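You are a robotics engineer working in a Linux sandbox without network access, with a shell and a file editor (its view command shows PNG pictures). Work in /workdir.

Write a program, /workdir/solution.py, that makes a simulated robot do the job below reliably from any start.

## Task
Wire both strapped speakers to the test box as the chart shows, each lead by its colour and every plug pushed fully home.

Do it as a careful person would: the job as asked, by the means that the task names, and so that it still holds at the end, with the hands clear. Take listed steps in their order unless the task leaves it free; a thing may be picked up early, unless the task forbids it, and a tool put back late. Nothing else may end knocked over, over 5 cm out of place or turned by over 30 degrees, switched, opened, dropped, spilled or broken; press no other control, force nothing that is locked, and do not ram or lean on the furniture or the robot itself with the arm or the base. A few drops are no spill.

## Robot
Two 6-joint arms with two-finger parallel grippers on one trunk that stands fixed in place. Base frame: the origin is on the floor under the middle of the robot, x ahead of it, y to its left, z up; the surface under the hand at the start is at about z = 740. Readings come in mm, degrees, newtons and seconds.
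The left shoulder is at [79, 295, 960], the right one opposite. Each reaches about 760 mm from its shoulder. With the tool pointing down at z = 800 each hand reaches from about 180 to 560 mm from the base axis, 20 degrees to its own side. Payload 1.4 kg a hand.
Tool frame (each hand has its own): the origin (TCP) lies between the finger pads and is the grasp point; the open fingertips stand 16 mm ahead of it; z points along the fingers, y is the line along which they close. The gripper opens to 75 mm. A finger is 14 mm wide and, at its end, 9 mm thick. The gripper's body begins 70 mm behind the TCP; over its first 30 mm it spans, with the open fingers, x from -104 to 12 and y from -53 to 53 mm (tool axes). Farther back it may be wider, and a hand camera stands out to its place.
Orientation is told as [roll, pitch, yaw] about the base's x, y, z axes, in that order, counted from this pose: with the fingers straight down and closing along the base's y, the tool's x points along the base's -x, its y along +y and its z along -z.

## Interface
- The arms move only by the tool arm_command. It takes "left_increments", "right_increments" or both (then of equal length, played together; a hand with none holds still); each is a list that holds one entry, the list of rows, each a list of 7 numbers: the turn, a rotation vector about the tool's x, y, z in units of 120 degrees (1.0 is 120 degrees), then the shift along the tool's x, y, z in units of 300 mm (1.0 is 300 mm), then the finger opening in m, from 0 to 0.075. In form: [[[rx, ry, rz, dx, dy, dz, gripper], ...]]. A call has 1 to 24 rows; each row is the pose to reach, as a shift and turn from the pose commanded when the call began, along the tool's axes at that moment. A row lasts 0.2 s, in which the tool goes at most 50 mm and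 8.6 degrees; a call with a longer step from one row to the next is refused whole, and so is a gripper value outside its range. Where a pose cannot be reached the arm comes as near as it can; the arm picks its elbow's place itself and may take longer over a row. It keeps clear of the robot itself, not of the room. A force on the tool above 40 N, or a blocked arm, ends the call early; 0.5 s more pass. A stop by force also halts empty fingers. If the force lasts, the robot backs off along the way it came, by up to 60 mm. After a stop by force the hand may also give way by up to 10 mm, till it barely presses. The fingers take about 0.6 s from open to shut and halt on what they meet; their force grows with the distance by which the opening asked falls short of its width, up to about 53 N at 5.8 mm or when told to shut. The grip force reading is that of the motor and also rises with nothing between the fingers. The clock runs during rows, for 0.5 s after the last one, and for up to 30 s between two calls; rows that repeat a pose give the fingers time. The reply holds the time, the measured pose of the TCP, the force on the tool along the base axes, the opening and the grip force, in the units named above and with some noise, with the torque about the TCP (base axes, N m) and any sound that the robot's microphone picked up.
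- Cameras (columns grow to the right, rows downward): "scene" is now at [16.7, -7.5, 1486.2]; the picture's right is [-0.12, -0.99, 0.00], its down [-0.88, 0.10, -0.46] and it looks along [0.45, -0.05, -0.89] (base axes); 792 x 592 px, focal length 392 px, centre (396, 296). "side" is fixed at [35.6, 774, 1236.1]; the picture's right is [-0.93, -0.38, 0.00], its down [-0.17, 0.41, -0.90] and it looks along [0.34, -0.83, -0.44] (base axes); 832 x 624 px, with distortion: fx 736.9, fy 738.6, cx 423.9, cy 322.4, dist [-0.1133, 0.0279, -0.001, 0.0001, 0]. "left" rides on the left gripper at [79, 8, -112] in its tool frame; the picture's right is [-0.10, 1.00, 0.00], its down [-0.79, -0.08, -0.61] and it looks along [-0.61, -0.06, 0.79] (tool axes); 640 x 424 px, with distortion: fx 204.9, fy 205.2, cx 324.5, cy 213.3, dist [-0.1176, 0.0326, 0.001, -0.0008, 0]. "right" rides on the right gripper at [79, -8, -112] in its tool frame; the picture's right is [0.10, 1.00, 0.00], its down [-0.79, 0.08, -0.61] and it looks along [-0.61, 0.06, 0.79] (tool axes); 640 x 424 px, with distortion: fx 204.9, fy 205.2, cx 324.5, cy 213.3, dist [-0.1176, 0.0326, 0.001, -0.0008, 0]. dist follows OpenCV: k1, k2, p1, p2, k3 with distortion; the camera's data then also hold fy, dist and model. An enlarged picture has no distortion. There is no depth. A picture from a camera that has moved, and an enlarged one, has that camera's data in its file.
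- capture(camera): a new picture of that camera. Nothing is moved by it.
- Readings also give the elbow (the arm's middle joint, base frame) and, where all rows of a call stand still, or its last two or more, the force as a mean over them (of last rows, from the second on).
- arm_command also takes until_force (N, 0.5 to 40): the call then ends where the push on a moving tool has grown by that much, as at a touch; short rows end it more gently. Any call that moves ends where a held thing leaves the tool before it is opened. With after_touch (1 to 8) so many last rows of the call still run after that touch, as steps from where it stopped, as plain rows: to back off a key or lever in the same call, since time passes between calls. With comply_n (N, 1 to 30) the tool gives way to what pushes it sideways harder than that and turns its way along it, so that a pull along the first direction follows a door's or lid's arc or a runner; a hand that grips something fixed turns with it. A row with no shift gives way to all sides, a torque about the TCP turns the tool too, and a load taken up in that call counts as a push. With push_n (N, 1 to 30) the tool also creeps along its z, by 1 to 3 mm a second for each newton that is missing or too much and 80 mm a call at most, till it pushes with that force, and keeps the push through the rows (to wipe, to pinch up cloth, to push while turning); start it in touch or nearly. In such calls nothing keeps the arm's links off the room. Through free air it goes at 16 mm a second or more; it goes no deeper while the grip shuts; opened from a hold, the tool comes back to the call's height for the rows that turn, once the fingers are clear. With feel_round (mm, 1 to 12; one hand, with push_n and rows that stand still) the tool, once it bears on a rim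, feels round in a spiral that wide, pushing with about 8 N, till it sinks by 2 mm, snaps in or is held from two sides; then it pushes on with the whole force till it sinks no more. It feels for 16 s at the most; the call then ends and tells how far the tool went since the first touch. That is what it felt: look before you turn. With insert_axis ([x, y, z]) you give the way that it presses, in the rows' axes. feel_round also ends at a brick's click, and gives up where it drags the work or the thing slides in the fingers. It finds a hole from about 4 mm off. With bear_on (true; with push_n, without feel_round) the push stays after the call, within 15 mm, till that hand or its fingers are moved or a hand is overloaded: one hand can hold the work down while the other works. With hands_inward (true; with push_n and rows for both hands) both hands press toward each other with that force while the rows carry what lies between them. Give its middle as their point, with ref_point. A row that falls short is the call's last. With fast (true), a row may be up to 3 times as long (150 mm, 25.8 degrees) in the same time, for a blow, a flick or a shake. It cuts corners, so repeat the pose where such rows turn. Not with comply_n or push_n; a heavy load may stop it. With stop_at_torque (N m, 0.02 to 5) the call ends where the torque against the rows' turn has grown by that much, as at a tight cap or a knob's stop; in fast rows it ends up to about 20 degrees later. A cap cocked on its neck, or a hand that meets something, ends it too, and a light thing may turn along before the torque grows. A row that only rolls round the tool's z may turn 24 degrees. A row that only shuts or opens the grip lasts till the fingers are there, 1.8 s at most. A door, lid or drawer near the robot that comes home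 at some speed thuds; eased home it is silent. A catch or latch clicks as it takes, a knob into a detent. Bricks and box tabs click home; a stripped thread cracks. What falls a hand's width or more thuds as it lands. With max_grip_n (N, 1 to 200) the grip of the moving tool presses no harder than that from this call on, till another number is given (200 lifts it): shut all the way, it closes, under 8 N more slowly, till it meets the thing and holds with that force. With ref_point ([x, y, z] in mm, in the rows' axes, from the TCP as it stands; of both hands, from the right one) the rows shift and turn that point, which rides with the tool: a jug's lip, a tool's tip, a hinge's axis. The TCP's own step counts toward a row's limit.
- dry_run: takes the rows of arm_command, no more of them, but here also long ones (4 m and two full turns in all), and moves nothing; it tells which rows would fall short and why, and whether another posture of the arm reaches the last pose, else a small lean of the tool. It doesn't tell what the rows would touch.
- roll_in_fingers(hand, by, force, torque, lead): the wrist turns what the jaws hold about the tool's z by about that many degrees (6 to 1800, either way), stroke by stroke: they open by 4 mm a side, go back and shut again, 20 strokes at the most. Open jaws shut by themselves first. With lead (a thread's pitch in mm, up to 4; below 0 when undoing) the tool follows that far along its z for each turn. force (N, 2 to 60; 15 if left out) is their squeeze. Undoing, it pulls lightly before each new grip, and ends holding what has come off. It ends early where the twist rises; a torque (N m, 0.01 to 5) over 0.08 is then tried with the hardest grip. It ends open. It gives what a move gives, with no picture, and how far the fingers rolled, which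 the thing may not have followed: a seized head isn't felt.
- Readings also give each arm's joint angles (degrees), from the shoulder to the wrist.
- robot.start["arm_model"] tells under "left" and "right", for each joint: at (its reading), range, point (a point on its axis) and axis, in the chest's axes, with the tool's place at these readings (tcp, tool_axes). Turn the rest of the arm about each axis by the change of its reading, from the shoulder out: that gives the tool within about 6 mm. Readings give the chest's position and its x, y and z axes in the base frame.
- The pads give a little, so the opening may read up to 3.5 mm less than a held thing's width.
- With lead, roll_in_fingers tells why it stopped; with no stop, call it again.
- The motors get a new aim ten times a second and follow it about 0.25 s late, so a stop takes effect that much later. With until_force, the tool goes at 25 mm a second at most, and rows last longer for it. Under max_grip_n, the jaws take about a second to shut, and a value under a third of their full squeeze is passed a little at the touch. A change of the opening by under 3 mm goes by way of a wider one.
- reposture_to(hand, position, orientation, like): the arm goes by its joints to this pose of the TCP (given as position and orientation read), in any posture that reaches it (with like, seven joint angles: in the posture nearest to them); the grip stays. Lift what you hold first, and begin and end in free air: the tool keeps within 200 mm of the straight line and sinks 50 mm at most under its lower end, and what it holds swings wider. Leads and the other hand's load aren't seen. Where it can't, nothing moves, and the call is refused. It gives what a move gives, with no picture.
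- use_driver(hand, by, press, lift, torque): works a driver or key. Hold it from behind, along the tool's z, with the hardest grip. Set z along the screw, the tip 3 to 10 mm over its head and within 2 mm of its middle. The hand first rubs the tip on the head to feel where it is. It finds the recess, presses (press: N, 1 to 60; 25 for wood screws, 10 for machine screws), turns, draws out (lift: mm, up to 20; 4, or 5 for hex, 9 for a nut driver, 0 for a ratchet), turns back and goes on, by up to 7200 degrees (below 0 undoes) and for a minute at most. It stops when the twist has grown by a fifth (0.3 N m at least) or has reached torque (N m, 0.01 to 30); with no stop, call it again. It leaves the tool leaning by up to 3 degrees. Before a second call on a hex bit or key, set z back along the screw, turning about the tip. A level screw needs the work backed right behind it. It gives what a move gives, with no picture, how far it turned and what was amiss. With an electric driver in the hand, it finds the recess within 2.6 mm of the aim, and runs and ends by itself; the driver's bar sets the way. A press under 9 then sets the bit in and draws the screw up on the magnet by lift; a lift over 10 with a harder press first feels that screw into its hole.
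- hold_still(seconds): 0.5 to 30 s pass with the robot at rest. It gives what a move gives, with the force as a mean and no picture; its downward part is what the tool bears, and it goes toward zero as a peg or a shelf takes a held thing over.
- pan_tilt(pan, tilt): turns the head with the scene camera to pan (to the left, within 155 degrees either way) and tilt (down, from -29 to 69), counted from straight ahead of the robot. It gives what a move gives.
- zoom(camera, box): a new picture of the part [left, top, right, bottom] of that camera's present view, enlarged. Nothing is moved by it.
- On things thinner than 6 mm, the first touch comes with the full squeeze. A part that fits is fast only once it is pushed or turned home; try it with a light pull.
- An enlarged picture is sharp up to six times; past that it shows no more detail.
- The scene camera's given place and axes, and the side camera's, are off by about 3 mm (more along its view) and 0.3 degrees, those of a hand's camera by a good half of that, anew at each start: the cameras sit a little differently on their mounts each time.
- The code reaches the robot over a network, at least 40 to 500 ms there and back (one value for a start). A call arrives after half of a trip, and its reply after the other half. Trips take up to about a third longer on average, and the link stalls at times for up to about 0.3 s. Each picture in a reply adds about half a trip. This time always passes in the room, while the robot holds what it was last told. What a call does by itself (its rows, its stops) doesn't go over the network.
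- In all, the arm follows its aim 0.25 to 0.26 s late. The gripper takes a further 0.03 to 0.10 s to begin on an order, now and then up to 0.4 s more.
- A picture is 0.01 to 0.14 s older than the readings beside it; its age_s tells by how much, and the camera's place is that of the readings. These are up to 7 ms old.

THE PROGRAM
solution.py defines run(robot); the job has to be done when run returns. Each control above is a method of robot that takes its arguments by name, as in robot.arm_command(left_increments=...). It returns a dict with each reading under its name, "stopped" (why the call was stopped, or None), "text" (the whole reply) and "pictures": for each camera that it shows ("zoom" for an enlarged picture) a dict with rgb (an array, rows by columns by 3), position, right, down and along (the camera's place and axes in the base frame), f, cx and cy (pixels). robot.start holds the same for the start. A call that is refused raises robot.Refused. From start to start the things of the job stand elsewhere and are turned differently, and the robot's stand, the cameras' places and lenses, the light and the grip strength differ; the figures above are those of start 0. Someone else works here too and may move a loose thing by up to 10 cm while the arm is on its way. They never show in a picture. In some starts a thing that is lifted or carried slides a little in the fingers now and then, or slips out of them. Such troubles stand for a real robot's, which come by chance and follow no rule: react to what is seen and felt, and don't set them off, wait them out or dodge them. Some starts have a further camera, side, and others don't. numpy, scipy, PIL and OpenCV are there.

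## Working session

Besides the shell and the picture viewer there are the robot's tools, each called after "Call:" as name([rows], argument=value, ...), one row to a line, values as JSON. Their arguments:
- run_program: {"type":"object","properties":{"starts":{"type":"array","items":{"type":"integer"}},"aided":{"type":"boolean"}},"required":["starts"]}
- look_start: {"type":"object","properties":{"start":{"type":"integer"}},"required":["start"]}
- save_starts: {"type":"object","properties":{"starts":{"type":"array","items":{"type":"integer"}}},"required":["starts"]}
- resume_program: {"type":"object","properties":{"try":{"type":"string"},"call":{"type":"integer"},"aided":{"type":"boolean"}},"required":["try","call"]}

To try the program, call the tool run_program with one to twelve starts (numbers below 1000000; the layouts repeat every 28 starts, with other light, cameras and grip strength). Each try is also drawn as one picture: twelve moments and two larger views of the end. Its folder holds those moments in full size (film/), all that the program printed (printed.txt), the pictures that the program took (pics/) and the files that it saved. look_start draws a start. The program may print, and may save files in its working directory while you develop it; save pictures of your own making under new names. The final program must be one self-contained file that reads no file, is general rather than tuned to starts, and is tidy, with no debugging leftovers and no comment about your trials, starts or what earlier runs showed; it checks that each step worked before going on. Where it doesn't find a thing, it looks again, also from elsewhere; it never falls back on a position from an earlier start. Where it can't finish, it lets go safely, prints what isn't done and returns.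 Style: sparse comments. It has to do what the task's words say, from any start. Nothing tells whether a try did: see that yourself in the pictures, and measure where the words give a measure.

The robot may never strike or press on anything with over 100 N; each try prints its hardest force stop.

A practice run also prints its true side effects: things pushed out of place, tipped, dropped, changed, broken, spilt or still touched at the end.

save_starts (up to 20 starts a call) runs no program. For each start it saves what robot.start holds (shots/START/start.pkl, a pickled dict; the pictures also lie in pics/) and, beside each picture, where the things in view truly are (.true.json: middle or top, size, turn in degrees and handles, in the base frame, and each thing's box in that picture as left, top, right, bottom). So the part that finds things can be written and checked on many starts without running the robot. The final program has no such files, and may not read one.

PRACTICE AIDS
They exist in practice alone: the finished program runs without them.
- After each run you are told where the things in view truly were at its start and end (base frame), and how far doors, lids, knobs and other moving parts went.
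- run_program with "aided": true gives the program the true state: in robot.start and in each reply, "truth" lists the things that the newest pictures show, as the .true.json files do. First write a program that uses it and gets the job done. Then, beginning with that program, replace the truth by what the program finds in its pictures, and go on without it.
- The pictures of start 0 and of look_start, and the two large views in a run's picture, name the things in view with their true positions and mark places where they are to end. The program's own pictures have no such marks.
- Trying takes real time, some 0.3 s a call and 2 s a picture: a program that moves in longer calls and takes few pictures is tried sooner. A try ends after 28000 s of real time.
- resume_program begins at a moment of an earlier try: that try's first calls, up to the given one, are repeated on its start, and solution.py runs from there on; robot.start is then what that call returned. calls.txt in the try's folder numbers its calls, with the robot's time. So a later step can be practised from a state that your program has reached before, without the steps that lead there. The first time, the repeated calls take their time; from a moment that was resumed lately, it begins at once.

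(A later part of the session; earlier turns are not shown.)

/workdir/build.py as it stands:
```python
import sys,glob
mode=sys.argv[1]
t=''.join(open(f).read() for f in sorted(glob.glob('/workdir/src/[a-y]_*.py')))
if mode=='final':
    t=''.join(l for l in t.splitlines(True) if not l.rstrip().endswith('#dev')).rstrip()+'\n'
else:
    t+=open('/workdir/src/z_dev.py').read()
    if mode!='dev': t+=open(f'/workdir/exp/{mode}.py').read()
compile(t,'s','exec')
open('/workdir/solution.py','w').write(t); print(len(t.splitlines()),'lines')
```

```bash
cd /workdir && echo "yaw           -160 -140 -120 -105  -90  -70  -45  -20    0   30   60   90"; grep "\] y" runs/022_start3/log.txt | sed 's/^\[[^]]*\] //'; python build.py dev
```

```text
yaw           -160 -140 -120 -105  -90  -70  -45  -20    0   30   60   90
  mv l [267.3 449.1 998.6] ypr[ 0.3 11.3 -0.3] lag [-0.12  0.53 -0.66 -0.81 -0.53 -0.43] F [-2.7, -4.9, -3.9] w 74.6   
  mv r [ 271.8 -448.  1000.4] ypr[-0.2 11.4  0.2] lag [-0.88 -0.03  0.26 -0.96 -0.66 -1.11] F [2.0, -1.5, 0.5] w 75.0   
y 160 t 46 r  0   -    -  230  230  230    -    -    -    -    0    -    - 
y 160 t 46 r -9   -    -  215  215  220  235j   -    -    0    0    -    - 
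y 160 t 46 r-17   -    -  205  205  215  230    -    -    0    0    -    - 
y 160 t 23 r  0   -  250  250  240  225  235    0    0    0    0    0    - 
y 160 t  0 r  0   -    0    0  250  225  225  215  195  180  205  225    - 
y 160 t  0 r -9   0    0  255  240  215  215  210  190  180  200  215  240j
y 160 t  0 r-17   0    0  245  230  210  210  200  185  180  195  210  210j
y 160 t-18 r  0   0    0    0  250  225  220  205  180  160  190  215  225 
y 160 t 54 r  0   -    -    -  225  225    -    -    -    -    0    -    - 
y 0 t 46 r  0   -  220  230  230  230  245    0    0    0    0    -    - 
y 0 t 46 r -9   -  210  215  215  220  235    0    0    0    0    -    - 
y 0 t 46 r-17   -  200  205  205  215  230    0    0    0    0    -    - 
y 0 t 23 r  0 245  250  250  240  225  235    0    0    0    0    -    - 
y 0 t  0 r  0   0    0    0  250  225  225  215  195  180  205  225j   - 
y 0 t  0 r -9   0    0  255  240  215  215  210  190  180  200  215    - 
y 0 t  0 r-17   0    0  245  230  210  210  200  190  180  195  210    - 
y 0 t-18 r  0   0    0    0  250  225  220  205  180  160  190  215    - 
y 0 t 54 r  0   -  210  220  225  230    0    0    0    0    0    -    - 
y -100 t 46 r  0   -  220  230  230  230  245    0    0    0    0    -    - 
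y -100 t 46 r -9   -  210  215  215  220  235    0    0    0    0    -    - 
y -100 t 46 r-17   -  200  205  205  215  230    0    0    0    -    -    - 
y -100 t 23 r  0 245  250  250  240  230  235    0    0    0    0    -    - 
y -100 t  0 r  0   0    0    0  250  225  225  215  195  180  205    -    - 
y -100 t  0 r -9   0    0  255  240  220  215  210  190  180  200    -    - 
y -100 t  0 r-17   0    -    -  230  210  210  205  190    -  195  255j   - 
y -100 t-18 r  0   0    0    0    -    -    -    -    -  160  190  245j   - 
y -100 t 54 r  0   -  210  220  225  230    0    0    0    0    -    -    - 
1657 lines
```

```bash
cd /workdir; grep -h "held\|SLID\|push\|disc\|plug low" runs/021_start69/log.txt | awk -F'[][ ]' '($2>330&&$2<390)||($2>759&&$2<820)' | grep -v " mv " | cut -c1-90 | sed 's/np.float64//; s/array//' | paste - - | column -t -s$'\t' | cut -c1-170; grep -n "TROUBLE" runs/021_start16/log.txt | cut -c1-80
```

```text
561:[596 p128] TROUBLE the green plug doesn't enter teal AUXbash: column: command not found
```

```bash
cd /workdir; ls; wc -l src/*.py
```

```text
build.py
dv.py
exp
heldset.pkl
layouts.pkl
mont.py
pics
pics.py
runs
sh.sh
shots
show.py
solution.py
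src
src_v1
src_v2
src_v3
start0
sumlog.py
sv.py
t1.py
t10.py
t11.py
t12.py
t13.py
t14.py
t15.py
t16.py
t17.py
t18.py
t19.py
t2.py
t20.py
t21.py
t22.py
t23.py
t24.py
t25.py
t3.py
t4.py
t5.py
t6.py
t7.py
t8.py
t9.py
tt.py
viz
  133 src/a_geom.py
  181 src/b_bench.py
  215 src/c_plug.py
  279 src/d_arm.py
  160 src/e_grip.py
  636 src/f_task.py
    9 src/y_run.py
   44 src/z_dev.py
 1657 total
```

```bash
cd /workdir; cat src/a_geom.py src/d_arm.py
```

```text
"""Wire two speakers to a test box as the chart shows.

Lengths are in mm, angles in degrees, places in the robot's base frame.
"""
import functools
import itertools
from dataclasses import dataclass, replace

import cv2
import numpy as np
from scipy import ndimage
from scipy.optimize import least_squares
from scipy.spatial import ConvexHull
from scipy.spatial.transform import Rotation

UP = np.array([0.0, 0.0, 1.0])
TOOL_DOWN = np.diag([-1.0, 1.0, -1.0])


# ---------------------------------------------------------------- geometry

def turn(vector):
    return cv2.Rodrigues(np.radians(np.asarray(vector, float)))[0]


def turn_vector(matrix):
    return Rotation.from_matrix(matrix).as_rotvec(degrees=True)


def frame(yaw, rise=0.0, roll=0.0):
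    """Axes (ahead, left, up) of a thing that points along yaw and rises by rise."""
    return Rotation.from_euler("ZYX", [yaw, -rise, roll], degrees=True).as_matrix()


def heading(vector):
    return float(np.degrees(np.arctan2(vector[1], vector[0])))


def wrap(angle):
    return (angle + 180.0) % 360.0 - 180.0


def unit(vector):
    return vector / np.linalg.norm(vector, axis=-1, keepdims=True)


def circle(count):
    angles = np.arange(count) * 2 * np.pi / count
    return np.stack([np.cos(angles), np.sin(angles)], -1)


class Pose:
    """A place p with axes R; a * b chains two poses, a(x) maps points."""

    def __init__(self, p=(0, 0, 0), R=np.eye(3)):
        self.p = np.array(p, float)
        self.R = np.array(R, float)

    def __call__(self, points):
        return np.asarray(points, float) @ self.R.T + self.p

    def __mul__(self, other):
        return Pose(self(other.p), self.R @ other.R)

    def inverse(self):
        return Pose(-self.R.T @ self.p, self.R.T)

    def shifted(self, offset):
        return Pose(self.p + offset, self.R)

    def nudged(self, step):
        """Shifted by step[:3] and turned by step[3:], both along its own axes."""
        return self * Pose(step[:3], turn(step[3:]))

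    def toward(self, other, share):
        return Pose(self.p + share * (other.p - self.p),
                    self.R @ turn(share * turn_vector(self.R.T @ other.R)))

    def gap(self, other):
        return np.linalg.norm(other.p - self.p), np.linalg.norm(turn_vector(self.R.T @ other.R))


class View:
    """A picture with its camera model."""

    def __init__(self, data):
        self.rgb = np.asarray(data["rgb"], np.float32)
        self.size = np.array(self.rgb.shape[1::-1], float)
        axes = np.stack([data["right"], data["down"], data["along"]], 1)
        self.pose = Pose(data["position"], Rotation.from_matrix(axes).as_matrix())
        self.f = np.array([data["f"], data.get("fy", data["f"])], float)
        self.c = np.array([data["cx"], data["cy"]], float)
        self.dist = data.get("dist")

    def project(self, points):
        local = (np.asarray(points, float) - self.pose.p) @ self.pose.R
        n = local[..., :2] / np.maximum(local[..., 2:], 1e-3)
        if self.dist is not None:
            k1, k2, p1, p2, k3 = self.dist
            u, v = n[..., 0], n[..., 1]
            r = np.minimum(u * u + v * v, 25.0)
            gain = 1 + r * (k1 + r * (k2 + r * k3))
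            n = np.stack([u * gain + 2 * p1 * u * v + p2 * (r + 2 * u * u),
                          v * gain + p1 * (r + 2 * v * v) + 2 * p2 * u * v], -1)
        return n * self.f + self.c

    def inside(self, pixels, margin=0.0):
        return np.all((pixels >= margin) & (pixels <= self.size - 1 - margin), -1)

    def box_around(self, points):
        pixels = self.project(points)
        low, high = np.maximum(pixels.min(0), 0), np.minimum(pixels.max(0), self.size)
        return [int(round(v)) for v in (*low, *high)]

    def box_at(self, point, times):
        half = self.size / times / 2
        middle = np.clip(self.project(point), half, self.size - half)
        return [int(round(v)) for v in (*(middle - half), *(middle + half))]


def sample(image, pixels):
    """Bilinear values of an image at pixels of any shape."""
    flat = np.clip(pixels, -10, 5000).astype(np.float32).reshape(-1, 2)
    padded = np.resize(flat, (-(-len(flat) // 512), 512, 2))
    values = cv2.remap(image, padded, None, cv2.INTER_LINEAR, borderMode=cv2.BORDER_REPLICATE)
    tail = image.shape[2:]
    return values.reshape(-1, *tail)[:len(flat)].reshape(pixels.shape[:-1] + tail)


def grid(first, second, third):
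    return np.squeeze(np.stack(np.meshgrid(first, second, third, indexing="ij"), -1).astype(float))


# ---------------------------------------------------------------- arms

JOINTS = [0, 1, 3, 4, 5, 6]
STICTION = np.array([0.2, 0.6, 0.42, 0.4, 0.35, 0.3])
STIFFNESS = np.array([80.0, 80.0, 80.0, 10.0, 10.0, 10.0]) * 1000
# How far the readings may be off: joint zeros, joint play, the wrist's seat, the base, sag.
ZEROS, PLAY, SEAT, BASE, SAG = slice(0, 6), slice(6, 12), slice(12, 18), slice(18, 21), slice(21, 23)
ERROR_SIZES = np.r_[[0.7, 1.5, 1.2, 1.8, 1.8, 1.8], [0.12, 0.08, 0.08, 0.15, 0.25, 0.25],
                    [2.5] * 3, [0.25] * 3, [5.0] * 3, [0.6, 0.4]]


class Blocked(Exception):
    """A move couldn't be made as planned."""


def tool(yaw, tilt):
    """Axes of a hand that faces yaw, its fingers raised by tilt from straight down."""
    return frame(yaw, tilt) @ TOOL_DOWN


class Chain:
    """Kinematics of one arm."""

    def __init__(self, model, chest):
        self.home = np.array(model["at"])[JOINTS]
        self.limits = np.array(model["range"])[JOINTS].T
        self.points = chest(np.array(model["point"])[JOINTS])
        self.axes = unit(np.array(model["axis"], float)[JOINTS]) @ chest.R.T
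        self.tip = chest * Pose(model["tcp"], Rotation.from_matrix(np.array(model["tool_axes"]).T).as_matrix())

    def links(self, q):
        pose, points, axes = Pose(), [], []
        for point, axis, angle in zip(self.points, self.axes, q - self.home):
            points.append(pose(point))
            axes.append(pose.R @ axis)
            swing = turn(axis * angle)
            pose = pose * Pose(point - swing @ point, swing)
        return pose * self.tip, np.array(points), np.array(axes)

    def forward(self, q, errors=None):
        pose, points, axes = self.links(q)
        if errors is not None:
            bent = q + errors[ZEROS] + errors[PLAY]
            bent[1:3] += errors[SAG] * (np.cross(UP, points[5] - points[1:3]) * axes[1:3]).sum(1) / 300
            pose = self.links(bent)[0].nudged(errors[SEAT]).shifted(errors[BASE])
        return pose, np.r_[np.cross(axes, pose.p - points).T, 200 * axes.T]

    def solve(self, target, q, errors=None, margin=0.0):
        """The joint angles that come nearest to a pose, and by how many mm they miss it."""
        tried = []
        for _ in range(40):
            pose, slopes = self.forward(q, errors)
            miss = np.r_[target.p - pose.p, 200 * np.radians(turn_vector(target.R @ pose.R.T))]
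            tried.append((q, np.linalg.norm(miss)))
            step = np.degrees(np.linalg.solve(slopes.T @ slopes + 30 * np.eye(6), slopes.T @ miss))
            q = np.clip(q + step * 25 / max(25, np.abs(step).max()), self.limits[0] + margin, self.limits[1] - margin)
            if np.abs(q - tried[-1][0]).max() < 0.002:
                break
        return min(tried, key=lambda entry: entry[1])

    def allows(self, poses, zeros, elbow):
        """For many poses at once: whether the joints reach each, with the elbow bent by that much at least."""
        places, axes = np.array([pose.p for pose in poses]), np.array([pose.R for pose in poses])
        low, high = self.limits[0] + zeros + 3, self.limits[1] + zeros - 3
        low[2], high[2] = elbow, 168
        q = np.tile(self.home, (len(poses), 1))
        for _ in range(18):
            R, p, lines = np.tile(np.eye(3), (len(q), 1, 1)), np.zeros((len(q), 3)), []
            for point, axis, angles in zip(self.points, self.axes, (q - self.home).T):
                lines.append((p + R @ point, R @ axis))
                R = R @ Rotation.from_rotvec(np.outer(angles, axis), degrees=True).as_matrix()
                p = lines[-1][0] - R @ point
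            tip, twist = p + R @ self.tip.p, Rotation.from_matrix(axes @ (R @ self.tip.R).transpose(0, 2, 1))
            miss = np.c_[places - tip, 200 * twist.as_rotvec()]
            slopes = np.stack([np.c_[np.cross(axis, tip - point), 200 * axis] for point, axis in lines], 1)
            step = np.degrees(np.linalg.solve(slopes @ slopes.transpose(0, 2, 1) + 30 * np.eye(6),
                                              slopes @ miss[..., None])[..., 0])
            q = np.clip(q + step * 25 / np.maximum(25, np.abs(step).max(1, keepdims=True)), low, high)
        return np.linalg.norm(miss, axis=1) < 1.0


class Arm:
    """One arm, moved in true poses: what its camera sees corrects its readings."""

    def __init__(self, robot, side):
        self.robot, self.side = robot, side
        self.sign = 1 if side == "left" else -1
        start = robot.start
        self.chain = Chain(start["arm_model"][side], Pose(start["chest position"], np.array(start["chest axes"]).T))
        self.errors, self.doubt = np.zeros(len(ERROR_SIZES)), np.diag(ERROR_SIZES ** 2)
        self.heard, self.aim_known = "", True
        self.read(start)
        self.aim, self.q_seen, self.opening = self.reading, self.q, self.width
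        self.lens = View(start["pictures"][side]) if side in start["pictures"] else self.picture()
        self.mount = self.reading.inverse() * self.lens.pose

    def read(self, reply):
        turned = Rotation.from_euler("xyz", reply[self.side + "_orientation"], degrees=True).as_matrix()
        self.reading = Pose(reply[self.side + "_position"], turned @ TOOL_DOWN)
        self.angles = [float(angle) for angle in reply[self.side + "_joint angles"]]
        self.q = self.chain.solve(self.reading, np.array(self.angles)[JOINTS])[0]
        self.width, self.force = reply[self.side + "_width"], reply[self.side + "_ft_force"]
        self.heard += reply.get("heard", "")

    def pose_at(self, q):
        return self.chain.forward(q, self.errors)[0]

    @property
    def pose(self):
        return self.pose_at(self.q)

    def angles_for(self, pose, near):
        return self.chain.solve(pose, near, self.errors, margin=1.5)

    def reach(self, poses, elbow=15.0):
        return self.chain.allows(poses, self.errors[ZEROS], elbow)

    def reaches(self, *poses, elbow=15.0):
        return self.reach(poses, elbow).all()

    def may_follow(self, path):
        """Whether the robot lets the arm pass through these joint angles."""
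        aims = [self.chain.forward(q)[0] for q in path[::-(len(path) // 24 + 1)][::-1]]
        return "fall short" not in self.robot.dry_run(**self.rows(aims))["text"]

    def can_go(self, *poses):
        """Whether the arm keeps clear of the robot's own body at these poses, with a little to spare."""
        return self.may_follow([self.angles_for(pose.shifted([-6, 0, 0]), self.chain.home)[0] for pose in poses])

    def rows(self, aims):
        steps, opening = [self.aim.inverse() * aim for aim in aims], min(self.opening, 75.0) / 1000
        rows = [[*map(float, turn_vector(s.R) / 120), *map(float, s.p / 300), opening] for s in steps]
        return {self.side + "_increments": [rows]}

    def command(self, aims, **options):
        """Send the tool through these commanded poses in one call. Returns why it stopped, if it did."""
        reply = self.robot.arm_command(**self.rows(aims), **options)
        self.read(reply)
        trouble = reply["stopped"] or ("out of reach" if "out of reach" in reply["text"] else None)
        self.aim = self.reading if trouble else aims[-1]
        self.aim_known &= not (trouble or options)
        note_move(self, reply, options)  #dev
        return trouble

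    def relax(self, shift=(0, 0, 0)):
        """Take all load off the joints and make the commanded pose known again."""
        target = self.reading.shifted(shift)
        orientation = Rotation.from_matrix(target.R @ TOOL_DOWN).as_euler("xyz", degrees=True)
        try:
            reply = self.robot.reposture_to(hand=self.side, position=target.p.tolist(),
                                            orientation=orientation.tolist(), like=self.angles)
        except self.robot.Refused:
            self.command(self.steps(self.aim, target))
            return
        self.read(reply)
        self.aim, self.aim_known = self.reading if reply["stopped"] else target, True
        note_move(self, reply, 'relax')  #dev

    @staticmethod
    def steps(first, last):
        count = int(max(np.divide(first.gap(last), (48.0, 8.3)))) + 1
        return [first.toward(last, k / count) for k in range(1, count + 1)]

    def follow(self, path):
        """Move through these joint angles, leading each joint by its friction."""
        aims, lead = [self.aim], self.chain.solve(self.aim, self.q)[0] - self.q
        for before, q in zip([self.q, *path], path):
            lead = np.clip(lead + 4 * (q - before), np.minimum(-STICTION, lead), np.maximum(STICTION, lead))
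            aims += self.steps(aims[-1], self.chain.forward(np.clip(q + lead, *self.chain.limits))[0])
        for first in range(1, len(aims), 24):
            trouble = self.command(aims[first:first + 24])
            if trouble:
                raise Blocked(f"the {self.side} arm was stopped: {trouble}")

    def go(self, *targets, pace=30.0):
        """Move in straight lines, pace mm a row."""
        path = [self.q]
        for first, last in zip((self.pose, *targets), targets):
            count = int(max(np.divide(first.gap(last), (pace, 5.5)))) + 1
            for k in range(1, count + 1):
                q, miss = self.angles_for(first.toward(last, k / count), path[-1])
                if miss > 10:
                    raise Blocked(f"the {self.side} arm's joints don't go that far")
                path.append(q)
        self.follow(path[1:])

    def paths_to(self, target):
        """Ways to a far pose, in joint angles: a straight one, bowed ones, and a plain swing of the joints."""
        start, (end, miss) = self.pose, self.angles_for(target, self.chain.home)
        if miss > 10:
            return
        count = int(max(start.gap(target)[0] / 35, np.abs(end - self.q).max() / 6)) + 1
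        shares = np.arange(1, count + 1) / count
        swing = self.q + np.outer(shares, end - self.q)
        for bow in ([0, 0, 0], [0, 0, 60], [50, 0, 0], [80, 0, 80], [-50, 0, 0]):
            places = start.p + np.outer(shares, target.p - start.p) + np.outer(np.sin(np.pi * shares), bow)
            path, misses = zip(*[self.angles_for(Pose(p, self.pose_at(q).R), q) for p, q in zip(places, swing)])
            if max(misses) < miss + 3:
                yield path
        yield swing

    def bracing(self, point, force):
        """How far each soft joint must be led to bear a force at point without giving way."""
        pose, slopes = self.chain.forward(self.q, self.errors)
        return np.degrees(np.r_[force, np.cross(point - pose.p, force) / 200] @ slopes / STIFFNESS)

    def press(self, target, point, force):
        """Step toward target and add a light force at point."""
        step = self.chain.solve(target, self.q, self.errors)[0] - self.q + self.bracing(point, force)
        q = self.chain.solve(self.aim, self.q)[0]
        parts = int(np.abs(step).max() / 1.5) + 1
        return self.command([self.chain.forward(q + step * (k + 1) / parts)[0] for k in range(parts)])

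    def push(self, point, axis, force, added):
        """Creep along axis till the push is force; the joints are braced for what is added."""
        q, step = self.chain.solve(self.aim, self.q)[0], self.bracing(point, axis * added)
        axis = self.reading.R @ self.pose.R.T @ axis
        aims = [self.chain.forward(q + step * min(1, k / 5))[0] for k in range(1, 17)]
        aims = [aim.shifted(axis * ((self.aim.p - aim.p) @ axis)) for aim in aims]
        return self.command(aims, push_n=force, insert_axis=(axis @ self.aim.R).tolist())

    def settle(self, target, within=0.7, tries=3):
        for _ in range(tries):
            distance, angle = self.pose.gap(target)
            if distance < within and angle < within:
                break
            self.go(target)

    def lower(self, target, beyond=0):
        """Go down to target, and on by up to beyond; stop where something bears. True if so."""
        for depth in range(0, beyond + 1, 2):
            goal = target.shifted(-UP * depth)
            try:
                self.go(goal, pace=3)
            except Blocked:
                return True
            if self.force[2] > 9 and self.pose.p[2] > goal.p[2] + 1:
                return True
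        return False

    def grip(self, opening):
        self.opening = opening
        if self.command([self.aim] * 3):
            self.command([self.aim] * 3)

    def picture(self, box=None):
        if box is None:
            return View(self.robot.capture(camera=self.side)["pictures"][self.side])
        return View(self.robot.zoom(camera=self.side, box=box)["pictures"]["zoom"])

    def look(self, point=None, times=1.0):
        """A picture from the hand, enlarged about a point if one is given, with its true pose."""
        self.lens.pose = self.pose * self.mount
        view = self.picture(None if point is None else self.lens.box_at(point, times))
        view.pose = self.pose * self.mount
        return view

    def learn(self, view, points, pixels, noise):
        """Update the arm's errors from known points in its newest picture (a Kalman step), if they fit."""
        keep = np.ones(len(self.errors))
        keep[PLAY] = np.exp(-np.abs(self.q - self.q_seen) / 3)
        expected = self.errors * keep
        doubt = self.doubt * np.outer(keep, keep) + np.diag((1 - keep ** 2) * ERROR_SIZES ** 2)
        root = np.linalg.cholesky(doubt)

        def misses(step):
            view.pose = self.chain.forward(self.q, expected + root @ step)[0] * self.mount
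            miss = (view.project(points) - pixels) / np.reshape(noise, (-1, 1))
            return np.r_[(miss / (1 + (miss ** 2).sum(1, keepdims=True) / 9) ** 0.25).ravel(), step]

        fit = least_squares(misses, np.zeros(len(expected)), method="lm", max_nfev=600)
        fits = 2 * fit.cost < 25 + 3 * len(points)
        if fits:
            self.errors, self.q_seen = expected + root @ fit.x, self.q
            self.doubt = root @ np.linalg.inv(fit.jac.T @ fit.jac) @ root.T
        note("learn", len(points), "cost %.1f" % (2 * fit.cost), "step %.1f" % (fit.x @ fit.x), fits or 'REJECTED', self.errors.round(1))  #dev
        return fits
```

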